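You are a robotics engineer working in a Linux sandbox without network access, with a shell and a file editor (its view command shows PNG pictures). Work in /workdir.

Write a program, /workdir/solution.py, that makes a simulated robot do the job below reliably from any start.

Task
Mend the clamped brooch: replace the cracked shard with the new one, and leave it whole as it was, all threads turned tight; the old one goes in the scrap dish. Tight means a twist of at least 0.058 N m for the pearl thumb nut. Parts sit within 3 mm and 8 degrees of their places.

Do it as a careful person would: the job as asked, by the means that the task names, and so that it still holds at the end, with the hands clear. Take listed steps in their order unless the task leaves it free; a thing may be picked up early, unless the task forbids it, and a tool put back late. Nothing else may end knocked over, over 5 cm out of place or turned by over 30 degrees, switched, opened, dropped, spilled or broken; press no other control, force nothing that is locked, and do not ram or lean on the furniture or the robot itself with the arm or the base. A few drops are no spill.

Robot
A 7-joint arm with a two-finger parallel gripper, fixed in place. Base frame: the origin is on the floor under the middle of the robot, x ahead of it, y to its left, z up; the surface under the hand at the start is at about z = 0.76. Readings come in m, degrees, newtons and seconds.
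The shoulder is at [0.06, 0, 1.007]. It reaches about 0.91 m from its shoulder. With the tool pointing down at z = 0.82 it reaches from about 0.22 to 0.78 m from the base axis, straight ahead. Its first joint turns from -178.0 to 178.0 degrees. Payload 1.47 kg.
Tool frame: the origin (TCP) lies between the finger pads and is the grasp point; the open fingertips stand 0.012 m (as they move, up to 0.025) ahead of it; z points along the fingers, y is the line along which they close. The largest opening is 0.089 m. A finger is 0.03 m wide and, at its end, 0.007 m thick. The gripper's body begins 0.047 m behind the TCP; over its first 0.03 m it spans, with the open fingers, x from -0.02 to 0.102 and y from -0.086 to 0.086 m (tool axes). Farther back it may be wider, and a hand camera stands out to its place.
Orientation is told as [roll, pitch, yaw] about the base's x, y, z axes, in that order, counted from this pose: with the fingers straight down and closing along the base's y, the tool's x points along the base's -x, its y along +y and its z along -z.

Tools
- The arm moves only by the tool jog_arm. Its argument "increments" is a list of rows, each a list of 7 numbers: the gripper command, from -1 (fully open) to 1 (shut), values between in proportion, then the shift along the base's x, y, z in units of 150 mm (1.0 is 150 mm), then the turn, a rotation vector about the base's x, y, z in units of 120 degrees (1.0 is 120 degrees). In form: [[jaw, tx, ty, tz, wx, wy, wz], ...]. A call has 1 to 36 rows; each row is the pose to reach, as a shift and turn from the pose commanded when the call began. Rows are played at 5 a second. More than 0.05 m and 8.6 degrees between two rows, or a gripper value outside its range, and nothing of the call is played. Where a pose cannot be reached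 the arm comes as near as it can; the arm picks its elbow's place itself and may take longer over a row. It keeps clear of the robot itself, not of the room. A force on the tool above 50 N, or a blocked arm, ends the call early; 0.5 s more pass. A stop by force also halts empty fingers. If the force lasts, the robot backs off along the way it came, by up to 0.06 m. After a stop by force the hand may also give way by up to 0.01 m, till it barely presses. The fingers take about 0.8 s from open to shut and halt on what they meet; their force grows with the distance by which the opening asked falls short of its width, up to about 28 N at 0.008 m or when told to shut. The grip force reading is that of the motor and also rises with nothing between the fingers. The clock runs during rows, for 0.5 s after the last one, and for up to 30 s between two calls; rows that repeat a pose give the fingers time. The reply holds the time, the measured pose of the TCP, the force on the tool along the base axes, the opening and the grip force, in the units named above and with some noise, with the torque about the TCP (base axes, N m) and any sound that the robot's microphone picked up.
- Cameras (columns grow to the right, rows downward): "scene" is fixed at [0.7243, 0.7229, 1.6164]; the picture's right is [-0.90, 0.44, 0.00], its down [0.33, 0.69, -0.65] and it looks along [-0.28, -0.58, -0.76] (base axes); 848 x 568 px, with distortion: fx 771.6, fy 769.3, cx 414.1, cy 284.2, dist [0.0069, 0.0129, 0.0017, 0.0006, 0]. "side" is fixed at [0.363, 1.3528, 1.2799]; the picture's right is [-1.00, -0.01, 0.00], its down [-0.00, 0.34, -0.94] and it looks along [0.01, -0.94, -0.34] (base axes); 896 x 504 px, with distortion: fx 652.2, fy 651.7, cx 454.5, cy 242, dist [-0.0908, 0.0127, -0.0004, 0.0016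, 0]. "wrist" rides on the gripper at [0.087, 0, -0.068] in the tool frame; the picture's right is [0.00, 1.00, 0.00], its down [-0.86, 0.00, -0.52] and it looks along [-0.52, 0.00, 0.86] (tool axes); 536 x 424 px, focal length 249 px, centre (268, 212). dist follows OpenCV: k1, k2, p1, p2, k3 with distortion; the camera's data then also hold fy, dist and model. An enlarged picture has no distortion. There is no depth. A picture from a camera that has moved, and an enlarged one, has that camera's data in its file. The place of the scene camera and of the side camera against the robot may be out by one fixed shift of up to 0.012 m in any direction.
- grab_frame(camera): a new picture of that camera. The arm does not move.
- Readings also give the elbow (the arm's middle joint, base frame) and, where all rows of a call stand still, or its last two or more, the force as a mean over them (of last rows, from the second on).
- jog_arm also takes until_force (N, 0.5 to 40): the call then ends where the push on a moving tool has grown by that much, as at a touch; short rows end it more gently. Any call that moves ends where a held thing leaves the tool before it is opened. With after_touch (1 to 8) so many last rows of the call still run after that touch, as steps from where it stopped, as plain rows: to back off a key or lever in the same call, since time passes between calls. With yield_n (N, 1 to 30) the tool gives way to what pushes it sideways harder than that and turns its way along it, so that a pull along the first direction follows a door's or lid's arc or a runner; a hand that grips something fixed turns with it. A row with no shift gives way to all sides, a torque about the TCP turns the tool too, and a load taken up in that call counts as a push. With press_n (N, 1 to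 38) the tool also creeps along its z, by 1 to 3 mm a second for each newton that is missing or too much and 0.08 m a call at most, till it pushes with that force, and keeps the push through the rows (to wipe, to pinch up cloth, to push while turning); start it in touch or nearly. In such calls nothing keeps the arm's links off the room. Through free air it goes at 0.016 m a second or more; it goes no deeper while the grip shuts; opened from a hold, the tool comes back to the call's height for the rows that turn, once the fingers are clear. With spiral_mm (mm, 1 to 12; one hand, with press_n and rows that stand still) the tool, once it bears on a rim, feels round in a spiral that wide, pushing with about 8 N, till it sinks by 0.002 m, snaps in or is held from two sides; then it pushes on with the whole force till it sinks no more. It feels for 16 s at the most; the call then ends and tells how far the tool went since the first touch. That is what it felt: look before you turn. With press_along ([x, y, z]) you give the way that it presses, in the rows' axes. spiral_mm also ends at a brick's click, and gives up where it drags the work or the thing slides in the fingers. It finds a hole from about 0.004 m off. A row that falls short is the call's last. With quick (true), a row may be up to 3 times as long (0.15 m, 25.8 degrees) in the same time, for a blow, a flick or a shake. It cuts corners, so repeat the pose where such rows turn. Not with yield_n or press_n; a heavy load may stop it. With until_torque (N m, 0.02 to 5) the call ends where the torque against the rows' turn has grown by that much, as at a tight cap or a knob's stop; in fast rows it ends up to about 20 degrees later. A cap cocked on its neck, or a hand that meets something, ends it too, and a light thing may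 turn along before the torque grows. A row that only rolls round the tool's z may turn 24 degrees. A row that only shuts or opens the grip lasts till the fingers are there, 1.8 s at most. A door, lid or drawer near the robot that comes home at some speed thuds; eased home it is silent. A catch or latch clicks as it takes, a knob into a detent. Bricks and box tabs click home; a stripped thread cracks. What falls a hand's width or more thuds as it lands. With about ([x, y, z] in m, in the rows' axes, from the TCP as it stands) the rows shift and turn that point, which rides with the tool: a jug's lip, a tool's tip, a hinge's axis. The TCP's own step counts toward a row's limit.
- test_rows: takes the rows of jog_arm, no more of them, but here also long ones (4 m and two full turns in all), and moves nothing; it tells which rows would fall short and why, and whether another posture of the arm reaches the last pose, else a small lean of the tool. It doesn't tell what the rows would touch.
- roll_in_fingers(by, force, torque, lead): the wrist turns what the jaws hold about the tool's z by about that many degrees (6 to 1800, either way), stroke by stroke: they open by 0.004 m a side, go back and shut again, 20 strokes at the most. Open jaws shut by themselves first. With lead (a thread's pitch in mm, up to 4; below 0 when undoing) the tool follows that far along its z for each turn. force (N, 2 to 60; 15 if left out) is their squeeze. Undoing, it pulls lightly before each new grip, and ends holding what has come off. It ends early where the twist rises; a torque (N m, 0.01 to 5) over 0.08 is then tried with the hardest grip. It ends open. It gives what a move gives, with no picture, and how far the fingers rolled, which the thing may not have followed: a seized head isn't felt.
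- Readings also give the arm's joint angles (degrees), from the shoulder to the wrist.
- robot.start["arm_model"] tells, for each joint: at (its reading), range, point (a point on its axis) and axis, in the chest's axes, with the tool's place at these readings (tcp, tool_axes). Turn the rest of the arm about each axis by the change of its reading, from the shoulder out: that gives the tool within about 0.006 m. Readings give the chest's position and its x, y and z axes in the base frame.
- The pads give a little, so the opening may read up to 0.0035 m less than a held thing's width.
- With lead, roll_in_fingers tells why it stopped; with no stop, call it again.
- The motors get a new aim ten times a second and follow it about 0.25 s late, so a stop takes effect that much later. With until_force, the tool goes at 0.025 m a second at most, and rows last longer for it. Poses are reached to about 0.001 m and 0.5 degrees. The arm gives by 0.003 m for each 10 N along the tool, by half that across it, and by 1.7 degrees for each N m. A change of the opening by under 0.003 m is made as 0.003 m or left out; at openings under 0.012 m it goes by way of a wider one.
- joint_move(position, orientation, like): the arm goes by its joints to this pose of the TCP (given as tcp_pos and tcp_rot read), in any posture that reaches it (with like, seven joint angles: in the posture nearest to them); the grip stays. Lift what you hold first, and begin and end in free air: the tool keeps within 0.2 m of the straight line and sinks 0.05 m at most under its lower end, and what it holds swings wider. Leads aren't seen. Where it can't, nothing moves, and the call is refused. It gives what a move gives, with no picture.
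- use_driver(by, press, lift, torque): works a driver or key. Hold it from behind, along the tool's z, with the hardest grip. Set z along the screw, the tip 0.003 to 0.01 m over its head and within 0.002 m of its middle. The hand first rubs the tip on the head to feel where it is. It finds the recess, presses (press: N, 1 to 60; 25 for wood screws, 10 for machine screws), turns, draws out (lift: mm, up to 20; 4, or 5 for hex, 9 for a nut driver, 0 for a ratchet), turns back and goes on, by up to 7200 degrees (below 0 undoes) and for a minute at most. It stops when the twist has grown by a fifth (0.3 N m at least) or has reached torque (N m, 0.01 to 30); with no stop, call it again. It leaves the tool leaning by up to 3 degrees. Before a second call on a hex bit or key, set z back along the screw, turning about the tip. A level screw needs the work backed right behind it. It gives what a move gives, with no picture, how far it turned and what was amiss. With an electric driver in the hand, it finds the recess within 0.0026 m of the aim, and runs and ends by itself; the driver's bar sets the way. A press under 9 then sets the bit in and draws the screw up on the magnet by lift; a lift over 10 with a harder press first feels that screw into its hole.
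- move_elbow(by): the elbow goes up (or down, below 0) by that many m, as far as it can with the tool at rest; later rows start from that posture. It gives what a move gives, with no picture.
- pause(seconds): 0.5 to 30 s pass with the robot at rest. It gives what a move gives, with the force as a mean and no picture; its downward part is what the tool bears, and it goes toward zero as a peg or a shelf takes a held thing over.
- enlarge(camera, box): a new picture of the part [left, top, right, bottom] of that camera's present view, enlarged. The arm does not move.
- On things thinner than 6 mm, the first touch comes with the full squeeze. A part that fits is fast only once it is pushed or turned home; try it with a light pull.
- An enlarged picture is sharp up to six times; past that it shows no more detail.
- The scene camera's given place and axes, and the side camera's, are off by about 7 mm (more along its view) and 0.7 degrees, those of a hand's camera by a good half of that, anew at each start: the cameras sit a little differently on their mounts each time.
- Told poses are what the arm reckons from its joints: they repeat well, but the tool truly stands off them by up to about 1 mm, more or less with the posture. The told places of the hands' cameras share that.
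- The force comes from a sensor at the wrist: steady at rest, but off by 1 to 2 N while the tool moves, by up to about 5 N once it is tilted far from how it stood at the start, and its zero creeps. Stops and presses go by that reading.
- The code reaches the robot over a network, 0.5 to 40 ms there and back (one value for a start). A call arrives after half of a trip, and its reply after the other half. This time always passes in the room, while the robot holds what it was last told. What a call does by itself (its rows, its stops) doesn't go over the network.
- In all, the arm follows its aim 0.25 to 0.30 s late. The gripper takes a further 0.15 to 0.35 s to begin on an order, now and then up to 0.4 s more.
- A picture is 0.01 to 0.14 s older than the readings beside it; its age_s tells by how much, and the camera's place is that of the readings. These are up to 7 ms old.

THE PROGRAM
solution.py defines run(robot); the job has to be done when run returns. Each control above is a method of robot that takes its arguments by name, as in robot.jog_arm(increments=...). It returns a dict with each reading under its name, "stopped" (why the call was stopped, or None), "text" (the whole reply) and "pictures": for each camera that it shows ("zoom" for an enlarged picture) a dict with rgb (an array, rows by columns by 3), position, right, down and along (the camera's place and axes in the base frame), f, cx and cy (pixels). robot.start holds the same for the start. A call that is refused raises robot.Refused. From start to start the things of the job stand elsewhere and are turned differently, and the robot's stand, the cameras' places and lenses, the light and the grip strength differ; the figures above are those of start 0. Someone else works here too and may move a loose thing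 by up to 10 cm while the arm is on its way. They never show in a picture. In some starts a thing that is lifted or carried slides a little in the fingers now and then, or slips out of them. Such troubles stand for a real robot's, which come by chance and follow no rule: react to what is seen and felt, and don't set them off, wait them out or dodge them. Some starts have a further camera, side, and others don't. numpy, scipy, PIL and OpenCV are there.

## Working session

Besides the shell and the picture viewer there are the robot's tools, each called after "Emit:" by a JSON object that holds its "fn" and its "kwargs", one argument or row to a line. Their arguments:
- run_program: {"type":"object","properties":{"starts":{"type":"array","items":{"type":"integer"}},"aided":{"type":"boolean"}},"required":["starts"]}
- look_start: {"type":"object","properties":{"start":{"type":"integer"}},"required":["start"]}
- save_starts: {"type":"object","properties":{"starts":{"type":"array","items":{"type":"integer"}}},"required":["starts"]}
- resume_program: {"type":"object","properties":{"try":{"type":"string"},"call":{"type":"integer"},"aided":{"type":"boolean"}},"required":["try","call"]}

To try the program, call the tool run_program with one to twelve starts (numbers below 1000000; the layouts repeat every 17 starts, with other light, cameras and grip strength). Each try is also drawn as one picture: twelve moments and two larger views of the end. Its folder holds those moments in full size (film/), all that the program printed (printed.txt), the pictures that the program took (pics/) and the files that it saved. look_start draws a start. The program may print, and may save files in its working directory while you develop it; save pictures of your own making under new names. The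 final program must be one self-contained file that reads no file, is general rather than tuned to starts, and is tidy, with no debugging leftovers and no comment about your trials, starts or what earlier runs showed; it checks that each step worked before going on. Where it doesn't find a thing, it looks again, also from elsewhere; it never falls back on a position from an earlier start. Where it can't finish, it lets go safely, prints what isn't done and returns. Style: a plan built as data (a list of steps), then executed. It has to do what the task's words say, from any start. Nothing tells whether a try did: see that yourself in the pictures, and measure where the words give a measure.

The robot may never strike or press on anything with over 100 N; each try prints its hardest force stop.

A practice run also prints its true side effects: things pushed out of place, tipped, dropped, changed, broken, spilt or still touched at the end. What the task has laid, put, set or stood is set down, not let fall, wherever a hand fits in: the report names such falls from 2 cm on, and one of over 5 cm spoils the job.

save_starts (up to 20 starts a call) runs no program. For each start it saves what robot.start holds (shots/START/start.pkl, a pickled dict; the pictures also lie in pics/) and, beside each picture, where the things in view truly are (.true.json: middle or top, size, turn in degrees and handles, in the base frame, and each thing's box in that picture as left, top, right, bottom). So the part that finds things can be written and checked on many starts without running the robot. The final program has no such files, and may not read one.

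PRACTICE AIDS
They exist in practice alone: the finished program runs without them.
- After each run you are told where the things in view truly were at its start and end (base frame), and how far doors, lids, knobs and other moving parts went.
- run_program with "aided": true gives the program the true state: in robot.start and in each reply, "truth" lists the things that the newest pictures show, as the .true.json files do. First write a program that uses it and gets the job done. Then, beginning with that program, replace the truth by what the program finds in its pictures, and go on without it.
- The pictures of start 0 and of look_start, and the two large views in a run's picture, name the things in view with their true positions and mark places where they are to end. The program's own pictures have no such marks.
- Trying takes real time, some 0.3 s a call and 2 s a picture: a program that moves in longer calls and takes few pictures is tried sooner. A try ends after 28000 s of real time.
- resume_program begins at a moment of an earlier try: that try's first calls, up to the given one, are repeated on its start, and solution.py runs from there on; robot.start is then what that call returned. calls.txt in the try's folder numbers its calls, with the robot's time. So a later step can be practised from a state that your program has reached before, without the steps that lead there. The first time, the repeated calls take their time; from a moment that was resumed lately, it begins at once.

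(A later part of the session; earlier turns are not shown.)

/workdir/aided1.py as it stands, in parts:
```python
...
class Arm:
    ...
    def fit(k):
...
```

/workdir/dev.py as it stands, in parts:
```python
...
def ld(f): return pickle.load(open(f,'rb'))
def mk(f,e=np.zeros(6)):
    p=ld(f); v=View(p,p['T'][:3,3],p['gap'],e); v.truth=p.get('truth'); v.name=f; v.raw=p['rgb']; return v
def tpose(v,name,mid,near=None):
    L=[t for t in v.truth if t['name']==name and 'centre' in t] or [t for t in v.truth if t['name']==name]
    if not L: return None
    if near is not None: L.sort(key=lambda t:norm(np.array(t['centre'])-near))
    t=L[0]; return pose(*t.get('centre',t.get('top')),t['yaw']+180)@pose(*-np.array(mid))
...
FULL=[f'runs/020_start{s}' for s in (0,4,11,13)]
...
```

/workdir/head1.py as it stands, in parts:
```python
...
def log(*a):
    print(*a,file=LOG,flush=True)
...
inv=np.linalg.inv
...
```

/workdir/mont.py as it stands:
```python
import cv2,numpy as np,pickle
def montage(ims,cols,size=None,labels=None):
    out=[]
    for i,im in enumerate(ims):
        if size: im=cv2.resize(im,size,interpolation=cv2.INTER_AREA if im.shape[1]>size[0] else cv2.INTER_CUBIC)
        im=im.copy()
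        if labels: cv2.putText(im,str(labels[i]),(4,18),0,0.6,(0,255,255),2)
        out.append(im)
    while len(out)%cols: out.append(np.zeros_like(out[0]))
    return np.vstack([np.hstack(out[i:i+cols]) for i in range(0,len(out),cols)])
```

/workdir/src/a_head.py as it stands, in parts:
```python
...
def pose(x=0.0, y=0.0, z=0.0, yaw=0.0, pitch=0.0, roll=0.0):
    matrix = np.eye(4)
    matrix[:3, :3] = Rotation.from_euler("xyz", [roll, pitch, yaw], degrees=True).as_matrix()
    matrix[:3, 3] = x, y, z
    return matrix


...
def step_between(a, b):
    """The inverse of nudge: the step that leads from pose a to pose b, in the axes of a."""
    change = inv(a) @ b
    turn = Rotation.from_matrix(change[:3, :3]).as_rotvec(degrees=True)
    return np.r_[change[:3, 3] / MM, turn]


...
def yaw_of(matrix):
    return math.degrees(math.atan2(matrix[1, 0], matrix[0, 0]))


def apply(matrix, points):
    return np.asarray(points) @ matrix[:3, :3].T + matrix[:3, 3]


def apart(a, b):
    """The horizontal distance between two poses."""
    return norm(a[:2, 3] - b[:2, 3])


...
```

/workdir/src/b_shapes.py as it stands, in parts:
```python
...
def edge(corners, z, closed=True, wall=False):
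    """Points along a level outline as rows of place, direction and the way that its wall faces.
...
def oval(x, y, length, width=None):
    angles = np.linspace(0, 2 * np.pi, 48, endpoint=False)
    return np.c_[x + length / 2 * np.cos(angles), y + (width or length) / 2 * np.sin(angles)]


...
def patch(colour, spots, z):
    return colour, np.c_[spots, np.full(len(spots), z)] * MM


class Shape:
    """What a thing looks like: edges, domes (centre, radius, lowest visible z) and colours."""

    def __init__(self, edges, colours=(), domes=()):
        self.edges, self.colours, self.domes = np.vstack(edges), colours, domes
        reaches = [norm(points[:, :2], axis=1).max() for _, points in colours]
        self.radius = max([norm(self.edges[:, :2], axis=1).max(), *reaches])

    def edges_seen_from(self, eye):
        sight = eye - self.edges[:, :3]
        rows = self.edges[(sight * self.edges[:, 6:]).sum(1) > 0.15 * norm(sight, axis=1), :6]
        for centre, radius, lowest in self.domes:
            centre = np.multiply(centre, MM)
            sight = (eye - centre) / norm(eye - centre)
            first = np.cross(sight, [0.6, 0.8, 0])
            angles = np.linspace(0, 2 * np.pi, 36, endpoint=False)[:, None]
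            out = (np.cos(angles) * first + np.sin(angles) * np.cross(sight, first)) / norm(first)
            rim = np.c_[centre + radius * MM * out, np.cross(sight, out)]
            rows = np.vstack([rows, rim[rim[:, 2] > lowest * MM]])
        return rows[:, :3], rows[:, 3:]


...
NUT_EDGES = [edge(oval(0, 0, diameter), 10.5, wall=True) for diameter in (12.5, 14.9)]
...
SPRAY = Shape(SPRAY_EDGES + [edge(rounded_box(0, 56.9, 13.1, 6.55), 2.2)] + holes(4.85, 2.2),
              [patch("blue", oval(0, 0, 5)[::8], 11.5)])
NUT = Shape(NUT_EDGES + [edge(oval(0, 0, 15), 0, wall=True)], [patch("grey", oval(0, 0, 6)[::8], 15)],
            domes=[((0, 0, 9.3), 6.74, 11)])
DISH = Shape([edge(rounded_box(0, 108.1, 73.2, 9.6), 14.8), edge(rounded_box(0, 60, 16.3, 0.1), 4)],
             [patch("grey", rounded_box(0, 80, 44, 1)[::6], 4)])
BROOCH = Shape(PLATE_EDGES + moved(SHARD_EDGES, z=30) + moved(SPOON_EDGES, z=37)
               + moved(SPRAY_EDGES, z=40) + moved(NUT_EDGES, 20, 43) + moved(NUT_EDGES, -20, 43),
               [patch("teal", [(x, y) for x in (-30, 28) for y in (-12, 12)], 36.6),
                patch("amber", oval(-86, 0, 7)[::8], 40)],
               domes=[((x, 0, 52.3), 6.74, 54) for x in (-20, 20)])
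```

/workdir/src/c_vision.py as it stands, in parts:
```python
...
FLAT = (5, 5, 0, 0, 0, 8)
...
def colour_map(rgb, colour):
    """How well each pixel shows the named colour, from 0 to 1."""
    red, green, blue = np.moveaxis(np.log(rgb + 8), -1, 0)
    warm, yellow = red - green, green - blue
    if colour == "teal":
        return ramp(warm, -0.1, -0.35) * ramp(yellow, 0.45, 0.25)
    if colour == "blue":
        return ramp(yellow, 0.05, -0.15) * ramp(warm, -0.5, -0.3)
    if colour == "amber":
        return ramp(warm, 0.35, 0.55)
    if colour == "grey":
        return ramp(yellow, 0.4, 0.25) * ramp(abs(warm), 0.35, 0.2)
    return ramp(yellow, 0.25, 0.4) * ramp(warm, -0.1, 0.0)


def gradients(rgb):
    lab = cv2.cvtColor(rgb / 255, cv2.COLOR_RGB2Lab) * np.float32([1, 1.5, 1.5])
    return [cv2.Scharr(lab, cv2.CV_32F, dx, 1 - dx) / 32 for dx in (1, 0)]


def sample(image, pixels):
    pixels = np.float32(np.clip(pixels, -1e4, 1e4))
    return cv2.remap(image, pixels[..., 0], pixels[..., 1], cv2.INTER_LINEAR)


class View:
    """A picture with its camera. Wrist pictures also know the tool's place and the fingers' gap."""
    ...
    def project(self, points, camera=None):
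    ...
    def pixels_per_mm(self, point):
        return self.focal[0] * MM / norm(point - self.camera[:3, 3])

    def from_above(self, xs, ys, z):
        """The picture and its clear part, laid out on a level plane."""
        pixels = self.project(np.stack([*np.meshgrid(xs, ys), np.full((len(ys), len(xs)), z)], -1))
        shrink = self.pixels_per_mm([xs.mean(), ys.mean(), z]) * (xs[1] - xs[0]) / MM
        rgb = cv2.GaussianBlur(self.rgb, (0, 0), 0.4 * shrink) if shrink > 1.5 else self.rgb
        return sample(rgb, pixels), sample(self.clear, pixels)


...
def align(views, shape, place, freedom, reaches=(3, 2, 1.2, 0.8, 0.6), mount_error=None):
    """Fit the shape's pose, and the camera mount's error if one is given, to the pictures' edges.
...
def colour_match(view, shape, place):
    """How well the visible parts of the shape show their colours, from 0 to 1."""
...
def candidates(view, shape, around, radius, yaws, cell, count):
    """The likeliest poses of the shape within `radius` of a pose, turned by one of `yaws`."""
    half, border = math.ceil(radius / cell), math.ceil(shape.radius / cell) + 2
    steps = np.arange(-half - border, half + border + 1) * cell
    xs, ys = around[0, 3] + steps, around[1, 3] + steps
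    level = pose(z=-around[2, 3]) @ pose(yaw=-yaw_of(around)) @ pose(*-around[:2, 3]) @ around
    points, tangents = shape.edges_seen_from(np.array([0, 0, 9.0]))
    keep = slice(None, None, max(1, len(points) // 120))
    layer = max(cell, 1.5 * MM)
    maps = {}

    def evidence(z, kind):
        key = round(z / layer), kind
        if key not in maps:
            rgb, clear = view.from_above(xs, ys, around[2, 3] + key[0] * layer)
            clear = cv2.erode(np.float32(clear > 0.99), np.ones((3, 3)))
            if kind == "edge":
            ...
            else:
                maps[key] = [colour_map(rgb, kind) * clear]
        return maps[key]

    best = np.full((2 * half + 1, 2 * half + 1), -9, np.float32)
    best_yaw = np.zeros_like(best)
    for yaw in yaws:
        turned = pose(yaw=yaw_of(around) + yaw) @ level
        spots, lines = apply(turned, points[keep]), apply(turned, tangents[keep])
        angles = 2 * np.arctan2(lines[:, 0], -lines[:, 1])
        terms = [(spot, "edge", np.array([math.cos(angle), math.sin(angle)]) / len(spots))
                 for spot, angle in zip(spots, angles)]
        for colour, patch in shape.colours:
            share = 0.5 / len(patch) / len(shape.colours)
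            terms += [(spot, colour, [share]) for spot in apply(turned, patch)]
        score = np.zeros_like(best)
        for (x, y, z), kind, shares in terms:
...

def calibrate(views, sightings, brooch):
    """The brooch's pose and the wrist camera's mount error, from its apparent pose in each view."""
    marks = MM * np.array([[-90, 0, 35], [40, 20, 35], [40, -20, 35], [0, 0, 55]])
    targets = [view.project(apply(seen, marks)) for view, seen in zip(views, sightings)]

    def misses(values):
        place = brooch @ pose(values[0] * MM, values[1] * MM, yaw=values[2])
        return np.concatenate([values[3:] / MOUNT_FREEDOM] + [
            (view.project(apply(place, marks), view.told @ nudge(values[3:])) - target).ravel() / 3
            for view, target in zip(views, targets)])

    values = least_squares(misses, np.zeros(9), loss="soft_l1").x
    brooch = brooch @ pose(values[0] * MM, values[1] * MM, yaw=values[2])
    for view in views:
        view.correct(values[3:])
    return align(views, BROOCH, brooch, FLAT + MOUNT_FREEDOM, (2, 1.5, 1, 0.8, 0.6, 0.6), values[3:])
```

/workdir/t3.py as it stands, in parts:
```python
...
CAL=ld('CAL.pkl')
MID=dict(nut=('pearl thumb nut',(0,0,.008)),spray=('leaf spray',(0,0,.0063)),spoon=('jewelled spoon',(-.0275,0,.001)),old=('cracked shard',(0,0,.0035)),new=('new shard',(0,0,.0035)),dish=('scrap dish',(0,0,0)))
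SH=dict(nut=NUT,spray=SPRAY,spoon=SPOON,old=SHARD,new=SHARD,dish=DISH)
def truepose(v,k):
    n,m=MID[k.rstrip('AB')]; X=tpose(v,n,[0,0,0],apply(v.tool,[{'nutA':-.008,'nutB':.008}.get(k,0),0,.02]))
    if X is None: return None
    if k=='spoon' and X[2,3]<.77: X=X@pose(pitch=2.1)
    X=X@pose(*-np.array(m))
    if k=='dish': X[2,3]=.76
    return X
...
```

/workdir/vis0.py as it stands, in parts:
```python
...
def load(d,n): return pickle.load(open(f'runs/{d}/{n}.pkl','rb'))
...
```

```bash
cd /workdir && grep -v "^LOOK" runs/021_start0/log.txt | cut -c1-330 | head -30; grep -v "^LOOK" runs/020_start11/log.txt | tail -42 | cut -c1-200
```

```text
   jog 444.7 1 e [ 0.  -0.6 -0.5] [-0.1 -0.   0.3] F [-0.3, 0.2, -0.1] w 0.012 28.1 
   jog 448.7 17 e [ 0.  -0.6  2.2] [0.  0.  0.3] F [-1.3, -1.1, 3.7] w 0.012 27.3 
   jog 450.7 7 e [-0.3 -0.2 -2. ] [0. 0. 0.] F [-0.3, 0.1, -0.3] w 0.012 28.3 
   jog 451.4 1 e [-0.5  0.6 -2.1] [ 0.   0.  -0.2] F [-0.5, 0.1, -0.6] w 0.012 27.8 
   jog 455.4 17 e [0.5 0.4 2.3] [ 0.   0.  -0.2] F [-2.0, -2.6, 7.9] w 0.012 28.0 
   jog 457.4 7 e [-0.5  0.  -4.4] [0.  0.  0.1] F [0.0, 0.2, -0.4] w 0.012 28.0 
   jog 458.2 1 e [-1.1  0.3 -4.2] [ 0.   0.  -0.1] F [-0.4, 1.0, 0.0] w 0.012 28.1 
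   jog 462.1 17 e [-0.7  0.7  0. ] [ 0.   0.  -0.2] F [0.0, 1.6, 0.6] w 0.012 28.3 stopped in row 17: the force on the tool changed by as much as was asked; the commanded po
   jog 464.2 7 e [-0.3 -0.5  0.1] [0. 0. 0.] F [-0.2, 0.5, -0.3] w 0.012 27.8 
   jog 464.9 1 e [-0.1 -0.3 -0.2] [-0.1 -0.   0.3] F [-0.6, 0.5, -0.2] w 0.012 27.8 
   jog 467.9 17 e [ 0.  -0.1  0. ] [-0.1 -0.   0.4] F [-0.9, 0.3, 0.7] w 0.012 28.2 stopped in row 12: the force on the tool changed by as much as was asked; the commanded po
   jog 469.1 3 e [-0.3 -1.2 -0.3] [ 0.1  0.  -0.1] F [0.1, 0.4, -0.2] w 0.012 28.1 
   jog 469.9 1 e [ 0.1 -1.  -0. ] [ 0.  -0.  -0.2] F [-0.1, 0.1, -0.2] w 0.012 27.7 
   jog 472.7 17 e [ 0.6 -1.3  0. ] [ 0.  -0.  -0.2] F [-0.4, -0.1, -0.2] w 0.012 28.4 stopped in row 12: the force on the tool changed by as much as was asked; the commanded po
   jog 473.9 3 e [-0.8  0.7 -0.2] [0. 0. 0.] F [-0.1, 0.4, -0.4] w 0.012 28.5 
   jog 474.7 1 e [-0.8  0.6 -0. ] [-0.  -0.1 -0.1] F [0.0, 0.2, 0.2] w 0.012 27.9 
   jog 477.5 17 e [-0.3  0.9  0. ] [ 0.   0.  -0.2] F [-0.5, -0.1, 0.8] w 0.012 28.1 stopped in row 11: the force on the tool changed by as much as was asked; the commanded po
   jog 478.8 3 e [-0.3 -0.2  0.2] [0. 0. 0.] F [-0.1, 0.2, 0.0] w 0.012 28.1 
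   jog 479.5 1 e [-0.3 -0.3 -0. ] [0.  0.  0.1] F [-0.5, 0.3, -0.2] w 0.012 27.8 
   jog 483.5 17 e [ 0.  -0.2  2.3] [0.1 0.  0.1] F [-1.1, -0.9, 4.1] w 0.012 27.7 
   jog 485.5 7 e [-0.1 -0.4 -2.2] [-0.1 -0.  -0. ] F [-0.2, 0.3, -0.4] w 0.012 27.7 
   jog 486.3 1 e [-0.4  0.3 -2. ] [0.  0.  0.1] F [-0.4, 0.3, -0.1] w 0.012 27.7 
   jog 488.7 17 e [ 0.3 -0.3  0. ] [0.  0.  0.1] F [-0.5, 0.0, 0.0] w 0.012 27.9 stopped in row 10: the force on the tool changed by as much as was asked; the commanded po
   jog 489.9 3 e [-0.2  0.1 -0.6] [0. 0. 0.] F [-0.4, 0.0, -0.4] w 0.012 28.1 
   jog 490.7 1 e [-0.3  0.3  0.2] [0.  0.  0.1] F [-0.3, 0.1, 0.0] w 0.012 27.9 
   jog 494.7 17 e [0.7 0.5 1.9] [0.1 0.  0.1] F [-1.3, -0.8, 3.9] w 0.012 27.8 
   jog 496.9 8 e [-0.9 -0.6 -2.2] [-0.1 -0.  -0. ] F [0.1, 0.3, -0.3] w 0.012 28.2 
   jog 497.7 1 e [-0.4  0.2 -2.2] [ 0.  -0.   0.1] F [-0.1, 0.4, 0.0] w 0.012 28.0 
   jog 501.9 17 e [-0.5  0.9  0. ] [ 0.  -0.   0.1] F [0.2, 1.5, 1.0] w 0.012 28.1 stopped in row 17: the force on the tool changed by as much as was asked; the commanded po
   jog 504.1 8 e [-0.2 -0.2 -0.3] [0. 0. 0.] F [0.1, 0.2, -0.5] w 0.012 27.9 
   jog 672.3 1 e [ 0.4  0.9 -0.4] [ 0.   0.1 -0.2] F [0.0, 0.3, -0.6] w 0.0145 27.9 
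   jog 673.2 2 e [ 0.4  0.9 -0.5] [ 0.   0.1 -0.2] F [0.0, 0.3, -0.6] w 0.0145 27.8 
   jog 674.2 2 e [ 0.3  1.  -0. ] [ 0.   0.1 -0.2] F [-0.3, 0.1, 0.0] w 0.0145 28.2 
   jog 675.1 2 e [0.3 0.9 0.1] [ 0.   0.  -0.2] F [-0.2, 0.2, -0.1] w 0.0145 27.8 
   jog 676.1 2 e [ 0.1  0.9 -0.4] [ 0.   0.1 -0.2] F [-0.2, 0.2, -0.1] w 0.0145 28.0 
   jog 678.4 10 e [-0.1  1.1  0. ] [ 0.   0.1 -0.2] F [-1.1, 0.5, 0.4] w 0.0145 27.6 stopped in row 9: the force on the tool changed by as much as was asked; the commanded pos
FIT nutA 0 0 -0.8 [-1.1, 0.5, 0.4] [-0.1  1.1]
   jog 687.2 30 e [-0.3  1.5 -0.2] [-0.1 -0.2  0. ] F [0.1, 0.5, -0.1] w 0.0213 0.1 
   jog 695.7 30 e [-0.1  0.9  0.1] [ 0.1 -0.2  0.3] F [-0.3, 0.3, -0.2] w 0.0208 0.1 
   jog 704.9 30 e [-0.4  0.3 -0.1] [-0.1 -0.2  0.4] F [-0.6, 0.1, -0.2] w 0.0208 0.1 
   jog 713.6 30 e [-0.5  0.1 -0.2] [0.  0.2 0.3] F [-0.6, 0.5, -0.3] w 0.0208 0.0 
   jog 722.9 30 e [-0.5  0.6 -0.2] [-0.  -0.1 -0. ] F [-0.3, 0.3, -0.2] w 0.0208 0.0 
   jog 731.8 30 e [0.3 0.5 0.4] [ 0.3 -0.   0.2] F [0.0, -0.1, 0.1] w 0.0208 0.0 
   jog 740.9 30 e [ 0.1  0.4 -0.1] [ 0.1 -0.1 -0. ] F [0.0, 0.1, -0.6] w 0.0208 0.0 
   jog 750.3 30 e [0.3 1.4 0.3] [-0.  -0.1  0.2] F [0.2, 0.5, -0.1] w 0.0208 0.1 
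   jog 751.6 1 e [-0.2  0.9 -0.2] [-0.  -0.1  0.1] F [-0.8, 0.3, -0.3] w 0.0147 28.5 
   jog 755.4 16 e [-0.4  1.1 -0.6] [ 0.1  0.2 -0.2] F [-2.3, 1.6, -0.2] w 0.0147 28.4 
TIGHT nutA 25 -40.2 None
   jog 756.5 1 e [ 0.2  0.4 -0.7] [ 0.1  0.2 -0.2] F [-0.2, 0.1, -0.2] w 0.0213 0.1 
   jog 759.2 11 e [ 0.3  0.6 -0.9] [-0.2 -0.1  0. ] F [0.1, 0.2, -0.4] w 0.0213 0.0 
   jog 760.4 1 e [-0.1  0.5 -0.9] [-0.2 -0.1  0. ] F [-1.8, 0.3, -0.4] w 0.0147 27.5 
   jog 764.1 16 e [-0.8  1.1 -0.9] [ 0.1  0.2 -0.1] F [-3.8, 1.9, -0.2] w 0.0145 27.5 
TIGHT nutA 26 -40.1 None
   jog 765.3 1 e [ 0.3  0.3 -0.5] [-0.3 -0.  -0.1] F [-0.1, 0.2, -0.3] w 0.0208 0.1 
   jog 768.0 11 e [-0.2  1.   0.2] [ 0.  0. -0.] F [0.0, 0.4, -0.3] w 0.0208 0.0 
   jog 769.4 1 e [-0.4  0.8 -0. ] [ 0.  0. -0.] F [0.4, 0.3, -0.4] w 0.0147 28.0 
   jog 773.1 16 e [-0.5  1.3 -0.2] [-0.1  0.2  0.1] F [-3.2, 1.4, -0.3] w 0.0147 27.7 
TIGHT nutA 27 -39.9 None
   jog 774.2 1 e [ 0.1  0.5 -0.2] [-0.1  0.2  0.1] F [-0.3, 0.5, -0.4] w 0.0208 0.0 
   jog 777.0 11 e [ 0.7  0.4 -0.4] [ 0.   0.  -0.1] F [0.1, 0.3, -0.4] w 0.0208 0.1 
   jog 778.3 1 e [-0.2  0.7 -0.7] [ 0.   0.1 -0.1] F [-3.0, 0.8, 0.1] w 0.0147 27.7 
   jog 782.0 16 e [0. 0. 0.] [0. 0. 0.] F [-0.1, 1.3, -0.4] w 0.0145 27.8 stopped in row 11: the torque grew by the amount asked; the commanded pose is now the meas
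TIGHT nutA 28 -10.6 stopped in row 11: the torque grew by the amount asked; the commanded pose is now the measured one
   jog 783.1 1 e [ 0.1 -0.1  0.1] [ 0.  -0.   0.2] F [0.1, 0.1, -0.5] w 0.0208 0.0 
   jog 785.1 7 e [-0.3  0.5 -0. ] [ 0.1 -0.   0.5] F [-0.1, 0.5, -0.3] w 0.0208 0.1 
   jog 786.2 1 e [-0.3 -0.6 -0. ] [0.1 0.1 0.5] F [-1.6, 0.3, 0.2] w 0.0147 27.7 
   jog 787.0 16 e [0. 0. 0.] [0. 0. 0.] F [-0.4, 0.5, -0.6] w 0.0147 28.2 stopped in row 2: the torque grew by the amount asked; the commanded pose is now the measu
CHECK nutA 39.8 stopped in row 2: the torque grew by the amount asked; the commanded pose is now the measured one
   jog 788.2 1 e [0.1 0.  0.1] [0. 0. 0.] F [0.3, 0.1, -0.5] w 0.0208 0.0 
   jog 788.9 1 e [-0.8  0.  -0.3] [0. 0. 0.] F [-0.4, 0.2, -0.1] w 0.0208 0.1 
   jog 790.5 5 e [-0.2  0.3 -0.2] [-0.1 -0.4 -0.1] F [-0.2, -0.2, -0.5] w 0.0208 0.1 
   jog 792.2 1 e [ 0.2 -0.2 -0.1] [ 0.1 -0.3 -0.1] F [0.1, 0.2, -0.4] w 0.0887 0.0 
```

```bash
cd /workdir && export OMP_NUM_THREADS=1 OPENBLAS_NUM_THREADS=1
sed -i 's/return ramp(warm, 0.35, 0.55)/return ramp(warm, 0.27, 0.4)/' src/c_vision.py && cat > t4.py <<'E'
from dev import *
for s in range(17):
    st=ld(f'shots/{s}/start.pkl'); tr=json.load(open(glob.glob(f'shots/{s}/pics/*scene.true.json')[0]))
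    tr=tr if isinstance(tr,list) else tr.get('things',tr)
    t=[t for t in tr if t['name']=='leaf spray'][0]; B=pose(*t['centre'][:2],.76,t['yaw']+180)
    out=f"{s} B {B[:2,3].round(2)} {yaw_of(B):.0f}"
    for cam,p in st['pictures'].items():
        if cam=='side': continue
        v=View(p,*( (st['tcp_pos'],st['width']) if cam=='wrist' else ()))
        t0=time.time()
        C=candidates(v,BROOCH,pose(.3,0,.76),.6,range(0,360,6),.003,3)
        out+=f' | {cam} {time.time()-t0:.1f}s '+' '.join(f"{c:.2f}({apart(X,B)*1000:.0f},{step_between(B,X)[5]:.0f})" for c,X in C)
        w=np.log(sample(v.rgb,v.project(apply(B,np.array([[-.25,0,0],[-.06,-.08,0],[-.3,.08,0]])))[None])[0]+8)
        out+=f' wood {np.mean(w[:,0]-w[:,1]):.2f},{np.mean(w[:,1]-w[:,2]):.2f}'
    print(out,flush=True)
E
python3 t4.py
```

```text
0 B [0.45 0.36] 90 | scene 0.8s 0.62(6,0) 0.61(856,-174) 0.55(866,-174) wood 0.17,0.53 | wrist 0.7s 0.80(8,0) 0.63(4,-6) 0.57(31,12) wood 0.17,0.59
1 B [0.5  0.51] 90 | scene 0.7s 0.75(6,0) 0.58(290,180) 0.55(299,180) wood 0.18,0.54 | wrist 0.7s 0.78(6,0) 0.62(30,12) 0.59(4,-6) wood 0.18,0.56
2 B [0.45 0.51] 90 | scene 0.9s 0.95(28,0) 0.63(823,-168) 0.58(813,-168) wood 0.20,0.56 | wrist 0.8s 0.80(4,0) 0.56(25,12) 0.53(6,-6) wood 0.16,0.56
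3 B [0.4  0.46] 90 | scene 0.9s 0.89(30,0) 0.62(29,6) 0.62(822,-168) wood 0.18,0.61 | wrist 0.7s 0.65(9,0) 0.57(25,12) 0.55(250,-168) wood 0.15,0.50
4 B [0.4  0.46] 90 | scene 0.8s 0.80(20,0) 0.51(34,-12) 0.50(28,-6) wood 0.12,0.50 | wrist 0.8s 0.93(2,0) 0.62(10,-6) 0.56(12,-6) wood 0.21,0.61
5 B [0.55 0.41] 90 | scene 0.8s 0.62(13,0) 0.59(827,174) 0.56(816,174) wood 0.20,0.57 | wrist 0.8s 0.71(4,0) 0.57(25,12) 0.51(315,168) wood 0.19,0.61
6 B [0.45 0.46] 90 | scene 0.8s 0.81(24,0) 0.63(17,-6) 0.59(19,-12) wood 0.23,0.64 | wrist 0.8s 0.66(1,-6) 0.62(24,12) 0.58(15,6) wood 0.20,0.53
7 B [0.45 0.51] 90 | scene 0.9s 0.96(21,0) 0.63(875,-168) 0.59(865,-168) wood 0.15,0.51 | wrist 0.8s 0.55(18,6) 0.51(7,0) 0.44(34,18) wood 0.09,0.32
8 B [0.45 0.41] 90 | scene 0.8s 0.68(16,0) 0.57(834,-138) 0.57(843,-138) wood 0.21,0.57 | wrist 0.7s 0.61(4,0) 0.53(265,-168) 0.52(254,-174) wood 0.15,0.55
9 B [0.5  0.51] 90 | scene 0.8s 0.94(16,0) 0.65(18,-6) 0.61(872,-162) wood 0.16,0.51 | wrist 0.7s 0.61(23,12) 0.61(5,0) 0.51(247,-168) wood 0.13,0.38
10 B [0.4  0.41] 90 | scene 0.8s 0.85(5,0) 0.60(901,-174) 0.60(8,-6) wood 0.18,0.57 | wrist 0.7s 0.60(11,0) 0.54(23,12) 0.53(254,-168) wood 0.11,0.40
11 B [ 0.65 -0.06] 45 | scene 0.8s 0.92(7,3) 0.58(304,177) 0.55(14,9) wood 0.16,0.51 | wrist 0.7s 0.65(1,-3) 0.50(259,-165) 0.50(15,9) wood 0.15,0.55
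12 B [0.45 0.46] 90 | scene 0.8s 0.66(6,0) 0.59(862,180) 0.58(18,6) wood 0.18,0.52 | wrist 0.8s 0.70(6,0) 0.61(21,12) 0.55(6,0) wood 0.18,0.57
13 B [0.45 0.41] 90 | scene 0.8s 0.70(14,0) 0.57(33,-12) 0.55(318,-168) wood 0.16,0.55 | wrist 0.7s 0.68(6,0) 0.58(265,-168) 0.56(257,-174) wood 0.16,0.54
14 B [0.4  0.51] 90 | scene 0.8s 0.87(20,0) 0.64(27,0) 0.61(13,-6) wood 0.22,0.54 | wrist 0.7s 0.80(5,0) 0.58(16,6) 0.55(14,-6) wood 0.20,0.58
15 B [0.5  0.41] 90 | scene 0.8s 0.95(15,0) 0.60(864,-168) 0.60(876,-168) wood 0.17,0.50 | wrist 0.7s 0.70(3,0) 0.54(24,12) 0.53(320,174) wood 0.18,0.58
16 B [0.4  0.51] 90 | scene 0.7s 0.96(15,0) 0.62(854,-168) 0.60(844,-168) wood 0.16,0.51 | wrist 0.8s 0.67(2,0) 0.62(22,12) 0.59(8,0) wood 0.21,0.54
```

```bash
cd /workdir && export OMP_NUM_THREADS=1 OPENBLAS_NUM_THREADS=1 && cat > t5.py <<'E'
from t3 import *
Z=dict(nut=0,spray=0,spoon=.002,new=.011,dish=0)
def find(v,k,around,radius):
    S=SH[k]; cell=.001 if k in('nut',) else .0015 if k in ('spray','spoon') else .002
    yaws=[0] if k=='nut' else range(0,180 if k in('spray','dish') else 360,{'spoon':3,'spray':8}.get(k,6))
    R=[]
    for c,X in candidates(v,S,around,radius,yaws,cell,4):
        X,_,s=align([v],S,X,FLAT); R.append((s,colour_match(v,S,X),c,X))
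    return sorted(R,key=lambda r:-r[0]-.3*r[1])
for d in FULL[:int(sys.argv[1])]:
  B,e=CAL[d]
  for tag in ('001','002','024','028','032','037','042','047','057'):
    v=mk(glob.glob(f'{d}/{tag}*pkl')[0],e)
    ax=v.camera[:3,2]; P=v.camera[:3,3]+ax*(.76-v.camera[2,3])/ax[2]
    out=f'{d[-7:]} {os.path.basename(v.name)[:-4]} ppm {v.pixels_per_mm(P):.1f}'
    for k in Z:
        t0=time.time()
        R=find(v,k,pose(P[0],P[1],.76+Z[k],yaw_of(B),2.1*(k=='spoon')),.13)
        out+=f'\n    {k} {time.time()-t0:.1f}s '
        for s,cm,c,X in R:
            T=[t for t in v.truth if t['name']==MID[k][0]]
            dd=min([norm(np.array(t.get('centre',t.get('top')))-apply(X,MID[k][1])) for t in T]+[9])
            out+=f" {'*' if dd<.006 else ''}{s:.2f}/{cm:.1f}/{c:.2f}"
    print(out,flush=True)
E
python3 t5.py 1
```

```text
_start0 001_over ppm 0.6
    nut 0.0s  0.35/0.8/0.50 0.26/1.0/0.50 0.24/1.0/0.50 0.14/0.9/0.50
    spray 0.1s  0.31/0.2/0.28 0.26/0.2/0.32 0.25/0.2/0.26 0.20/0.2/0.26
    spoon 0.6s  0.33/0.5/0.46 0.33/0.4/0.43 0.32/0.4/0.43 0.19/0.6/0.46
    new 0.2s  *0.80/0.3/0.88 *0.80/0.3/0.68 0.39/0.3/0.75 *0.34/0.3/0.57
    dish 0.1s  0.35/0.5/0.61 0.22/0.6/0.52 0.21/0.5/0.51 0.20/0.5/0.52
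_start0 002_over2 ppm 0.7
    nut 0.0s  0.15/1.0/0.50 0.10/1.0/0.50 0.01/1.0/0.50 0.02/0.8/0.50
    spray 0.1s  0.19/0.2/0.26 0.15/0.2/0.23 0.15/0.2/0.23 0.15/0.2/0.23
    spoon 0.6s  0.30/0.5/0.52 0.29/0.5/0.53 0.28/0.5/0.49 0.13/0.5/0.46
    new 0.2s  0.37/0.0/0.31 0.31/0.0/0.23 0.26/0.0/0.26 0.14/0.0/0.24
    dish 0.1s  0.26/0.4/0.39 0.19/0.5/0.36 0.14/0.5/0.33 0.17/0.4/0.35
_start0 024_dish ppm 1.6
    nut 0.0s  0.14/1.0/0.50 0.09/1.0/0.50 0.00/1.0/0.50 0.00/1.0/0.50
    spray 0.1s  0.22/0.1/0.28 0.22/0.1/0.28 0.21/0.1/0.28 0.19/0.0/0.28
    spoon 0.6s  0.31/1.0/0.59 0.26/1.0/0.55 0.18/0.5/0.57 0.16/0.5/0.57
    new 0.2s  0.42/0.8/0.91 0.28/1.0/0.80 0.18/0.9/0.75 0.20/0.7/0.79
    dish 0.1s  *0.91/1.0/1.31 0.60/1.0/1.06 *0.57/1.0/1.04 0.57/1.0/1.04
_start0 028_dish_held ppm 1.6
    nut 0.0s  0.25/1.0/0.50 0.11/1.0/0.50 0.06/1.0/0.50 0.00/1.0/0.50
    spray 0.1s  0.23/0.1/0.26 0.23/0.0/0.28 0.18/0.1/0.32 0.16/0.1/0.28
    spoon 0.6s  0.28/0.5/0.52 0.20/0.6/0.52 0.19/0.5/0.52 0.17/0.5/0.51
    new 0.2s  0.25/1.0/0.83 0.20/1.0/0.72 0.17/1.0/0.76 0.16/1.0/0.72
    dish 0.1s  *0.84/1.0/0.87 *0.75/1.0/0.72 0.54/1.0/0.72 0.45/0.9/0.73
_start0 032_pre_new ppm 3.2
    nut 0.0s  0.34/1.0/0.50 0.32/1.0/0.33 0.27/0.7/0.25 0.25/0.2/0.25
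    spray 0.1s  *0.48/0.6/0.66 *0.30/0.3/0.28 0.23/0.1/0.20 0.13/0.0/0.19
    spoon 0.6s  0.10/0.5/0.39 0.08/0.5/0.40 0.14/0.3/0.40 0.09/0.3/0.42
    new 0.2s  *0.92/1.0/1.28 *0.43/1.0/1.01 *0.36/1.0/1.02 *0.26/0.8/0.79
    dish 0.1s  0.16/0.1/0.32 0.16/0.0/0.29 0.08/0.2/0.38 0.14/0.0/0.28
_start0 037_pre_spoon ppm 2.3
    nut 0.0s  0.28/1.0/0.50 0.25/1.0/0.50 0.24/0.9/0.50 0.18/1.0/0.50
    spray 0.1s  *0.55/0.8/0.79 0.23/0.0/0.29 0.21/0.0/0.28 0.20/0.0/0.31
    spoon 0.6s  *0.89/0.8/1.10 *0.88/0.8/0.85 *0.53/1.0/0.83 *0.18/1.0/0.81
    new 0.2s  0.28/0.0/0.33 0.26/0.0/0.32 0.16/0.0/0.27 0.15/0.0/0.28
    dish 0.1s  0.12/0.4/0.41 0.13/0.2/0.44 0.12/0.2/0.41 0.11/0.2/0.39
_start0 042_pre_spray ppm 4.0
    nut 0.0s  0.38/0.7/0.50 0.43/0.0/0.18 0.28/0.3/0.18 0.22/0.3/0.25
    spray 0.1s  *0.79/0.7/0.87 0.41/0.2/0.20 0.30/0.0/0.23 0.28/0.0/0.16
    spoon 0.6s  0.13/0.4/0.27 0.06/0.4/0.27 0.05/0.4/0.27 0.07/0.3/0.27
    new 0.2s  0.13/0.0/0.13 0.12/0.0/0.14 0.11/0.0/0.13 0.11/0.0/0.12
    dish 0.1s  0.11/0.2/0.15 0.11/0.0/0.13 0.07/0.1/0.16 0.09/0.0/0.14
_start0 047_pre_nutB ppm 5.5
    nut 0.0s  0.25/1.0/0.50 0.24/1.0/0.50 0.22/1.0/0.50 0.17/1.0/0.50
    spray 0.2s  0.22/0.0/0.22 0.20/0.0/0.24 0.20/0.0/0.17 0.20/0.0/0.17
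    spoon 0.6s  0.24/0.6/0.21 0.20/0.7/0.22 0.19/0.6/0.25 0.17/0.5/0.21
    new 0.2s  0.31/0.0/0.23 0.25/0.0/0.21 0.23/0.0/0.21 0.21/0.0/0.19
    dish 0.1s  0.10/0.8/0.36 0.12/0.5/0.29 0.10/0.5/0.30 0.09/0.5/0.39
_start0 057_end ppm 1.8
    nut 0.0s  0.13/1.0/0.50 0.08/1.0/0.50 0.03/1.0/0.50 0.02/1.0/0.50
    spray 0.1s  0.30/0.8/0.82 0.27/0.2/0.31 0.22/0.2/0.27 0.21/0.0/0.29
    spoon 0.7s  0.33/0.9/0.86 0.28/0.9/0.84 0.31/0.7/0.78 0.21/0.8/0.75
    new 0.2s  0.28/0.7/0.72 0.35/0.3/0.70 0.28/0.5/0.72 0.28/0.3/0.70
    dish 0.1s  0.13/0.8/0.52 0.12/0.7/0.57 0.10/0.8/0.56 0.11/0.5/0.52
```

```bash
cd /workdir && export OMP_NUM_THREADS=1 OPENBLAS_NUM_THREADS=1 && cat > t6.py <<'E'
from t3 import *
for d in FULL:
    B,e=CAL[d]; print(d)
    for f in sorted(glob.glob(d+'/*.pkl')):
        st,_,k=os.path.basename(f)[4:-4].partition('_')
        if st not in('grip','lift','down','hover'): continue
        v=mk(f,e); S=SH[k.rstrip('AB')]; fr=[3,3,0,0,0,0 if 'nut' in k else 3]
        if st=='grip':
            T=truepose(v,k); z=T[2,3]-.76; T[2,3]=.76+min([0,.011,.03,.04] if k!='spoon' else [.002,.037],key=lambda a:abs(a-z))
            X,_,s=align([v],S,T,fr); H=inv(v.tool)@X; kk=k
            print(f'\n  {k:6s} {s:.2f} y {H[1,3]*1000:.2f}',end='')
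        elif 'kk' in dir() and kk==k:
            T=v.tool@H; X,_,s=align([v],S,T,fr); X2,_,s2=align([v],S,T,[3,1,3,0,4,fr[5]])
            print(f' | {st} {s:.2f}',step_between(T,X)[[0,1,5]].round(1),f'{s2:.2f}',step_between(T,X2)[[0,2,4]].round(1),end='')
    print(); kk=None
st=ld('shots/0/start.pkl'); print([j['range'] for j in st['arm_model']['joints']] if 'joints' in st['arm_model'] else st['arm_model']); print(st.keys())
E
python3 t6.py | sed 's/\. /.0/g; s/  */ /g'; grep LOOK runs/022_start26/log.txt | grep -o "^LOOK [0-9]* [a-z_0-9]*\|('new shard'[^)]*)" | paste - - | cut -c1-120
```

```text
runs/020_start0

 spray 0.84 y 0.07 | lift 0.81 [ 0.1 -0.0 0.1] 0.84 [0.3 0.3 0.4] | down 0.86 [ 0.0 -0.0 0.1] 0.81 [-1.4 -1.3 0.9]
 spoon 0.84 y 0.15 | lift 0.85 [-0.0 0.0 0.1] 0.86 [-0.1 -0.9 -1.7] | down 0.82 [-0.1 0.1 0.0] 0.86 [-0.0 -1.4 -1.5]
 old 0.80 y -0.08 | lift 0.83 [-0.0 -0.0 -0.2] 0.84 [-0.4 -0.6 0.6] | down 0.75 [-0.1 -0.1 -0.2] 0.77 [-0.6 -0.7 0.4]
 new 0.84 y -0.02 | lift 0.82 [ 0.0-0.0-0.] 0.83 [-0.3 -0.5 0.3] | hover 0.83 [-0.1 -0.0 -0.0] 0.84 [-0.3 -0.3 0.4]
 spoon 0.81 y 0.05 | lift 0.82 [ 0.1 -0.0 0.0] 0.86 [ 0.0 -1.1 -1.8] | hover 0.83 [-0.0 -0.0 -0.1] 0.84 [-0.0 -1.1 -1.9]
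 spray 0.83 y 0.06 | lift 0.85 [ 0.1 -0.0 -0.1] 0.84 [0.2 0.2 0.2] | hover 0.82 [ 0.1 -0.0 -0.1] 0.86 [0.7 0.7 0.3]
 nutB 0.93 y 0.08 | lift 0.88 [-0.1 0.0 -0.0] 0.87 [-0.0 0.1 0.5] | hover 0.89 [-0.0 0.0 0.] 0.90 [-0.3 -0.3 0.4]
 nutA 0.98 y -0.00 | lift 0.98 [ 0.1 -0.0 0.0] 0.98 [ 0.2 -0.1 -0.0] | hover 0.92 [0.1 0.0 0.0] 0.93 [ 0.5 -0.4 0.1]
runs/020_start4

 spray 0.85 y -0.14 | lift 0.86 [ 0.1 0.0 -0.1] 0.86 [-0.1 -0.1 0.3] | down 0.87 [0.0 0.1 0.0] 0.87 [-0.2 -0.3 -0.1]
 spoon 0.83 y -0.34 | lift 0.85 [ 0.1 -0.1 -0.0] 0.87 [ 0.3 -0.4 0.7] | down 0.88 [ 0.1 -0.1 0.0] 0.89 [ 0.0 -0.8 -1.0]
 old 0.82 y -0.28 | lift 0.84 [-0.0 0.0 -0.1] 0.86 [-0.2 -0.2 0.4] | down 0.82 [-0.0 0.0 0.] 0.81 [-0.1 -0.1 -0.0]
 new 0.83 y -0.16 | lift 0.81 [-0.1 0.0 -0.0] 0.88 [-0.6 -0.7 0.2] | hover 0.82 [-0.0 0.2 -0.1] 0.86 [-0.6 -0.7 0.4]
 spoon 0.87 y -0.27 | lift 0.89 [ 0.1 0.0 -0.0] 0.90 [ 0.0 -0.7 -0.9] | hover 0.87 [-0.1 0.0 0.0] 0.89 [ 0.0-1.0-1.]
 spray 0.88 y -0.21 | lift 0.87 [ 0.1 -0.0 -0.1] 0.84 [-0.1 -0.3 -0.0] | hover 0.88 [ 0.1 -0.0 -0.1] 0.88 [0.4 0.3 0.0]
 nutB 0.97 y -0.26 | lift 0.93 [-0.0 0.0-0.] 0.93 [-0.0 -0.0 -0.2] | hover 0.96 [-0.0 0.0 0.] 0.96 [-0.2 -0.2 -0.0]
 nutA 0.98 y -0.22 | lift 0.99 [-0.0 0.0-0.] 0.99 [ 0.1 0.0 -0.4] | hover 0.89 [-0.0 0.0-0.] 0.88 [-0.1 -0.2 -0.5]
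runs/020_start11

 spray 0.80 y 0.41 | lift 0.83 [ 0.1 -0.0 0.1] 0.84 [-0.2 -0.3 0.4] | down 0.84 [ 0.1 -0.0 0.0] 0.84 [-0.6 -0.6 0.4]
 spoon 0.82 y 0.40 | lift 0.86 [-0.0 -0.1 -0.1] 0.87 [ 0.1 -1.2 -1.0] | down 0.85 [ 0.0 -0.1 -0.2] 0.88 [ 0.1 -1.2 -1.3]
 old 0.82 y 0.33 | lift 0.82 [ 0.1 -0.0 -0.1] 0.88 [-0.9 -1.2 1.0] | down 0.80 [-0.1 -0.0 -0.2] 0.83 [-0.6 -0.6 0.2]
 new 0.88 y 0.36 | lift 0.84 [-0.0 -0.1 -0.1] 0.86 [-0.5 -0.7 0.4] | hover 0.84 [ 0.0 0.0 -0.1] 0.88 [-0.7 -1.0 0.9]
 spoon 0.86 y 0.60 | lift 0.86 [ 0.0 0.1 -0.1] 0.89 [ 0.1 -0.9 -0.4] | hover 0.87 [-0.2 0.1 -0.0] 0.87 [-0.0 -1.0 -0.8]
 spray 0.87 y 0.46 | lift 0.85 [ 0.0-0.0 0.] 0.85 [-0.2 -0.3 0.4] | hover 0.86 [ 0.1 0.0 -0.1] 0.88 [0.4 0.4 0.3]
 nutB 0.94 y 0.39 | lift 0.90 [-0.0 0.1 -0.0] 0.90 [ 0.0 -0.1 0.0] | hover 0.91 [-0.0 0.0 0.] 0.92 [ 0.1 -0.2 -0.2]
 nutA 0.98 y 0.32 | lift 0.98 [ 0.0 0.1 -0.0] 0.98 [ 0.1 -0.0 -0.4] | hover 0.94 [-0.0 0.1 -0.0] 0.94 [-0.0 -0.1 -0.1]
runs/020_start13

 spray 0.85 y -0.02 | lift 0.86 [0.1 0.0 0.1] 0.86 [-0.1 -0.2 0.2] | down 0.86 [0.1 0.0 0.1] 0.85 [-0.4 -0.5 0.1]
 spoon 0.83 y -0.15 | lift 0.86 [ 0.1 0.0 -0.1] 0.89 [ 0.0 -0.9 -1.3] | down 0.88 [ 0.1 0.0 -0.0] 0.90 [-0.0 -0.9 -1.5]
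 old 0.82 y -0.15 | lift 0.83 [-0.0 0.0-0.] 0.84 [ 0.1 0.1 -0.0] | down 0.82 [-0.1 0.0 0.1] 0.82 [ 0.0 0.1 -0.1]
 new 0.87 y -0.13 | lift 0.86 [-0.0 0.0 0.] 0.86 [-0.0 -0.0 0.2] | hover 0.83 [-0.0 0.0-0.] 0.85 [-0.0 -0.1 0.4]
 spoon 0.87 y -0.09 | lift 0.86 [0.00.00.] 0.87 [ 0.0 -0.7 -0.6] | hover 0.86 [-0.1 0.0 -0.0] 0.88 [ 0.2 -1.6 -0.5]
 spray 0.86 y -0.06 | lift 0.85 [ 0.1 -0.0 0.1] 0.86 [0.1 0.0 0.2] | hover 0.86 [ 0.1 -0.0 -0.1] 0.87 [0.5 0.5 0.1]
 nutB 0.96 y -0.10 | lift 0.95 [-0.0 0.0-0.] 0.95 [-0.0-0.0-0.] | hover 0.96 [-0.0 0.0 0.] 0.96 [-0.2 -0.2 -0.0]
 nutA 0.98 y -0.02 | lift 0.99 [ 0.0 0.0-0.] 0.99 [-0.0 0.1 0.2] | hover 0.97 [0.00.00.] 0.97 [-0.0 0.1 0.1]
{'at': [78.02, -45.81, -42.61, 116.28, -29.42, 99.52, -139.96], 'range': [[-175.0, 175.0], [-116.0, 118.0], [-175.0, 175.0], [-3.0, 181.0], [-175.0, 175.0], [-95.0, 178.0], [-175.0, 175.0]], 'point': [[0.06, 0.0, 0.0], [0.06, 0.0, 0.0], [0.0164, -0.2055, 0.2042], [0.0567, -0.1865, 0.232], [0.3314, -0.0056, 0.3549], [0.3314, -0.0056, 0.3549], [0.3895, 0.0433, 0.2578]], 'axis': [[0.0, 0.0, 1.0], [-0.9782, 0.2076, 0.0], [-0.1489, -0.7014, 0.6971], [-0.622, 0.6145, 0.4854], [0.7552, 0.6344, 0.1646], [-0.6433, 0.7656, 0.001], [-0.0013, 0.0002, -1.0]], 'slides': [False, False, False, False, False, False, False], 'tcp': [0.3893, 0.0434, 0.108], 'tool_axes': [[-1.0, 0.0, 0.0013], [0.0, 1.0, 0.0002], [-0.0013, 0.0002, -1.0]]}
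dict_keys(['stopped', 'text', 'time', 'tcp_pos', 'tcp_rot', 'force', 'wrist_torque', 'width', 'finger_force', 'joint angles', 'elbow', 'chest position', 'chest axes', 'pictures', 'arm_model'])
LOOK 1 over	('new shard', [0.37, 0.419, 0.774], -70.0, 0)
LOOK 2 pre_new	('new shard', [0.37, 0.419, 0.774], -70.0, 0)
LOOK 3 grip_new	('new shard', [0.371, 0.42, 0.774], -70.0, 0)
LOOK 4 lift_new	('new shard', [0.371, 0.419, 0.799], -70.0, 0)
LOOK 5 carry_new	('new shard', [0.501, 0.213, 0.838], -90.0, 0)
LOOK 6 carry_new	('new shard', [0.401, 0.313, 0.838], -90.0, 0)
LOOK 7 carry_new	('new shard', [0.401, 0.182, 0.838], -90.0, 0)
LOOK 8 down_new	('new shard', [0.45, 0.234, 0.792], -90.0, 0)
LOOK 9 put_new	('new shard', [0.451, 0.233, 0.763], -90.0, 0)
LOOK 10 dish	('new shard', [0.451, 0.233, 0.763], -90.0, 0)
LOOK 11 pre_new	('new shard', [0.451, 0.233, 0.763], -90.0, 0)
LOOK 12 grip_new	('new shard', [0.467, 0.188, 0.763], -93.0, 0)
LOOK 13 slip	('new shard', [0.467, 0.188, 0.763], -93.0, 0)
LOOK 14 slip2	('new shard', [0.467, 0.188, 0.763], -93.0, 0)
```

```bash
cd /workdir && export OMP_NUM_THREADS=1 OPENBLAS_NUM_THREADS=1 && python3 - <<'E'
s=open('src/c_vision.py').read()
s=s.replace('''    points, tangents = shape.edges_seen_from(np.array([0, 0, 9.0]))
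    keep = slice(None, None, max(1, len(points) // 120))
''','''    edges = shape.edges[::max(1, len(shape.edges) // 120)]
''').replace("apply(turned, points[keep]), apply(turned, tangents[keep])","apply(turned, edges[:, :3]), apply(turned, edges[:, 3:6])")
s=s.replace('''def calibrate(views''','''def find(view, shape, around, radius, turn, count=3):
    """Scored fits of the shape within `radius` and `turn` degrees of a pose, the best first."""
    cell = np.clip(shape.radius / 25, 1 * MM, 2 * MM)
    turn = min(turn, shape.symmetry / 2)
    yaws = np.linspace(-turn, turn, 1 + 2 * math.ceil(math.radians(turn) * shape.radius / cell / 2))
    freedom = FLAT if shape.symmetry else FLAT[:5] + (0,)
    fits = [align([view], shape, place, freedom)
            for _, place in candidates(view, shape, around, radius, yaws, cell, count)]
    return best_first((score, place) for place, _, score in fits)


def best_first(fits):
    return sorted(fits, key=lambda fit: -fit[0])


def clearances(views, xs, ys, z):
    """For each cell of a level grid, how far the bare table around it extends."""
    bare = np.zeros((len(ys), len(xs)), bool)
    for view in views:
        rgb, clear = view.from_above(xs, ys, z)
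        tint = np.diff(np.log(rgb + 8), axis=-1)
        wooden = (clear > 0.99) & (colour_map(rgb, "wood") > 0.5)
        if wooden.any():
            plain = norm(np.concatenate(gradients(rgb), -1), axis=-1) < 4
            bare |= wooden & plain & (norm(tint - np.median(tint[wooden], axis=0), axis=-1) < 0.15)
    bare = cv2.medianBlur(np.uint8(bare), 3)
    _, labels = cv2.connectedComponents(bare, connectivity=4)
    table = labels == np.bincount(labels[bare > 0], minlength=2).argmax()
    return cv2.distanceTransform(np.pad(np.uint8(table), 1), cv2.DIST_L2, 5)[1:-1, 1:-1] * (xs[1] - xs[0])


def calibrate(views''')
open('src/c_vision.py','w').write(s)
s=open('src/b_shapes.py').read()
s=s.replace('''    """What a thing looks like: edges, domes (centre, radius, lowest visible z) and colours."""

    def __init__(self, edges, colours=(), domes=()):
        self.edges, self.colours, self.domes = np.vstack(edges), colours, domes
        reaches = [norm(points[:, :2], axis=1).max() for _, points in colours]
        self.radius = max([norm(self.edges[:, :2], axis=1).max(), *reaches])
''','''    """What a thing looks like: edges, colours and domes (centre, radius, lowest visible z).

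    `symmetry` is the turn in degrees after which it looks the same, and 0 for a round thing.
    """

    def __init__(self, edges, colours, domes=(), symmetry=360):
        self.edges, self.colours, self.domes = np.vstack(edges), colours, domes
        self.symmetry = symmetry
        self.radius = norm(self.edges[:, :2], axis=1).max()
        self.ends = self.edges[:, 0].min(), self.edges[:, 0].max()
''')
s=s.replace('''[patch("blue", oval(0, 0, 5)[::8], 11.5)])''','''[patch("blue", oval(0, 0, 5)[::8], 11.5)], symmetry=180)''')
s=s.replace('''NUT = Shape(NUT_EDGES + [edge(oval(0, 0, 15), 0, wall=True)], [patch("grey", oval(0, 0, 6)[::8], 15)],
            domes=[((0, 0, 9.3), 6.74, 11)])''','''NUT = Shape(NUT_EDGES + [edge(oval(0, 0, 15), 0, wall=True)],
            [patch("grey", oval(0, 0, 6)[::8], 14), patch("wood", oval(0, 0, 14)[::6], 8)],
            domes=[((0, 0, 9.3), 6.74, 11)], symmetry=0)''')
s=s.replace('''[::6], 4)])''','''[::6], 4)], symmetry=180)''')
open('src/b_shapes.py','w').write(s)
E
cat > t7.py <<'E'
from t3 import *
ims=[]
for d in FULL+sorted(glob.glob('runs/022_start*'))[:8]:
    V=[mk(f) for f in sorted(glob.glob(d+'/*over*.pkl'))]
    B=tpose(V[0],'leaf spray',[0,0,0]); B[2,3]=.76
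    xs=B[0,3]+np.arange(-.4,.4,.002); ys=B[1,3]+np.arange(-.5,.3,.002)
    c=clearances(V,xs,ys,.76)
    rgb=np.zeros((len(ys),len(xs),3),np.float32)
    for v in V[::-1]:
        r,cl=v.from_above(xs,ys,.76); rgb[cl>.99]=r[cl>.99]
    im=np.uint8(rgb[...,::-1]); im[c==0]=im[c==0]//2+np.uint8([0,0,90]); im[c>.035,1]=200
    ims.append(im[::-1])
cv2.imwrite('v/a.png',montage(ims,4))
for d in FULL:
  B,e=CAL[d]
  for tag,k in (('019','nut'),('020','nut'),('014','nut'),('037','spray'),('023','spray'),('032','spray'),('001','new'),('024','dish')):
    v=mk(glob.glob(f'{d}/{tag}*pkl')[0],e)
    ax=v.camera[:3,2]; P=v.camera[:3,3]+ax*(.76-v.camera[2,3])/ax[2]; t0=time.time()
    R=find(v,SH[k],pose(P[0],P[1],.76+.011*(k=='new'),yaw_of(B)),.15,180)
    print(f' {tag}{k}',end='')
    for s,X in R:
        T=[t for t in v.truth if t['name']==MID[k][0]]
        dd=min([norm(np.array(t.get('centre',t.get('top')))-apply(X,MID[k][1])) for t in T]+[9])
        print(f" {'*' if dd<.006 else ''}{s:.2f}",end='')
  print()
E
python3 t7.py
```

```text
Traceback (most recent call last):
  File "/workdir/t7.py", line 19, in <module>
    R=find(v,SH[k],pose(P[0],P[1],.76+.011*(k=='new'),yaw_of(B)),.15,180)
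  File "<string>", line 413, in find
  File "<string>", line 324, in align
  File "<string>", line 283, in edge_matches
  File "<string>", line 211, in sample
cv2.error: OpenCV(4.12.0) /io/opencv/modules/imgproc/src/imgwarp.cpp:1703: error: (-215:Assertion failed) !_map1.empty() in function 'remap'
```

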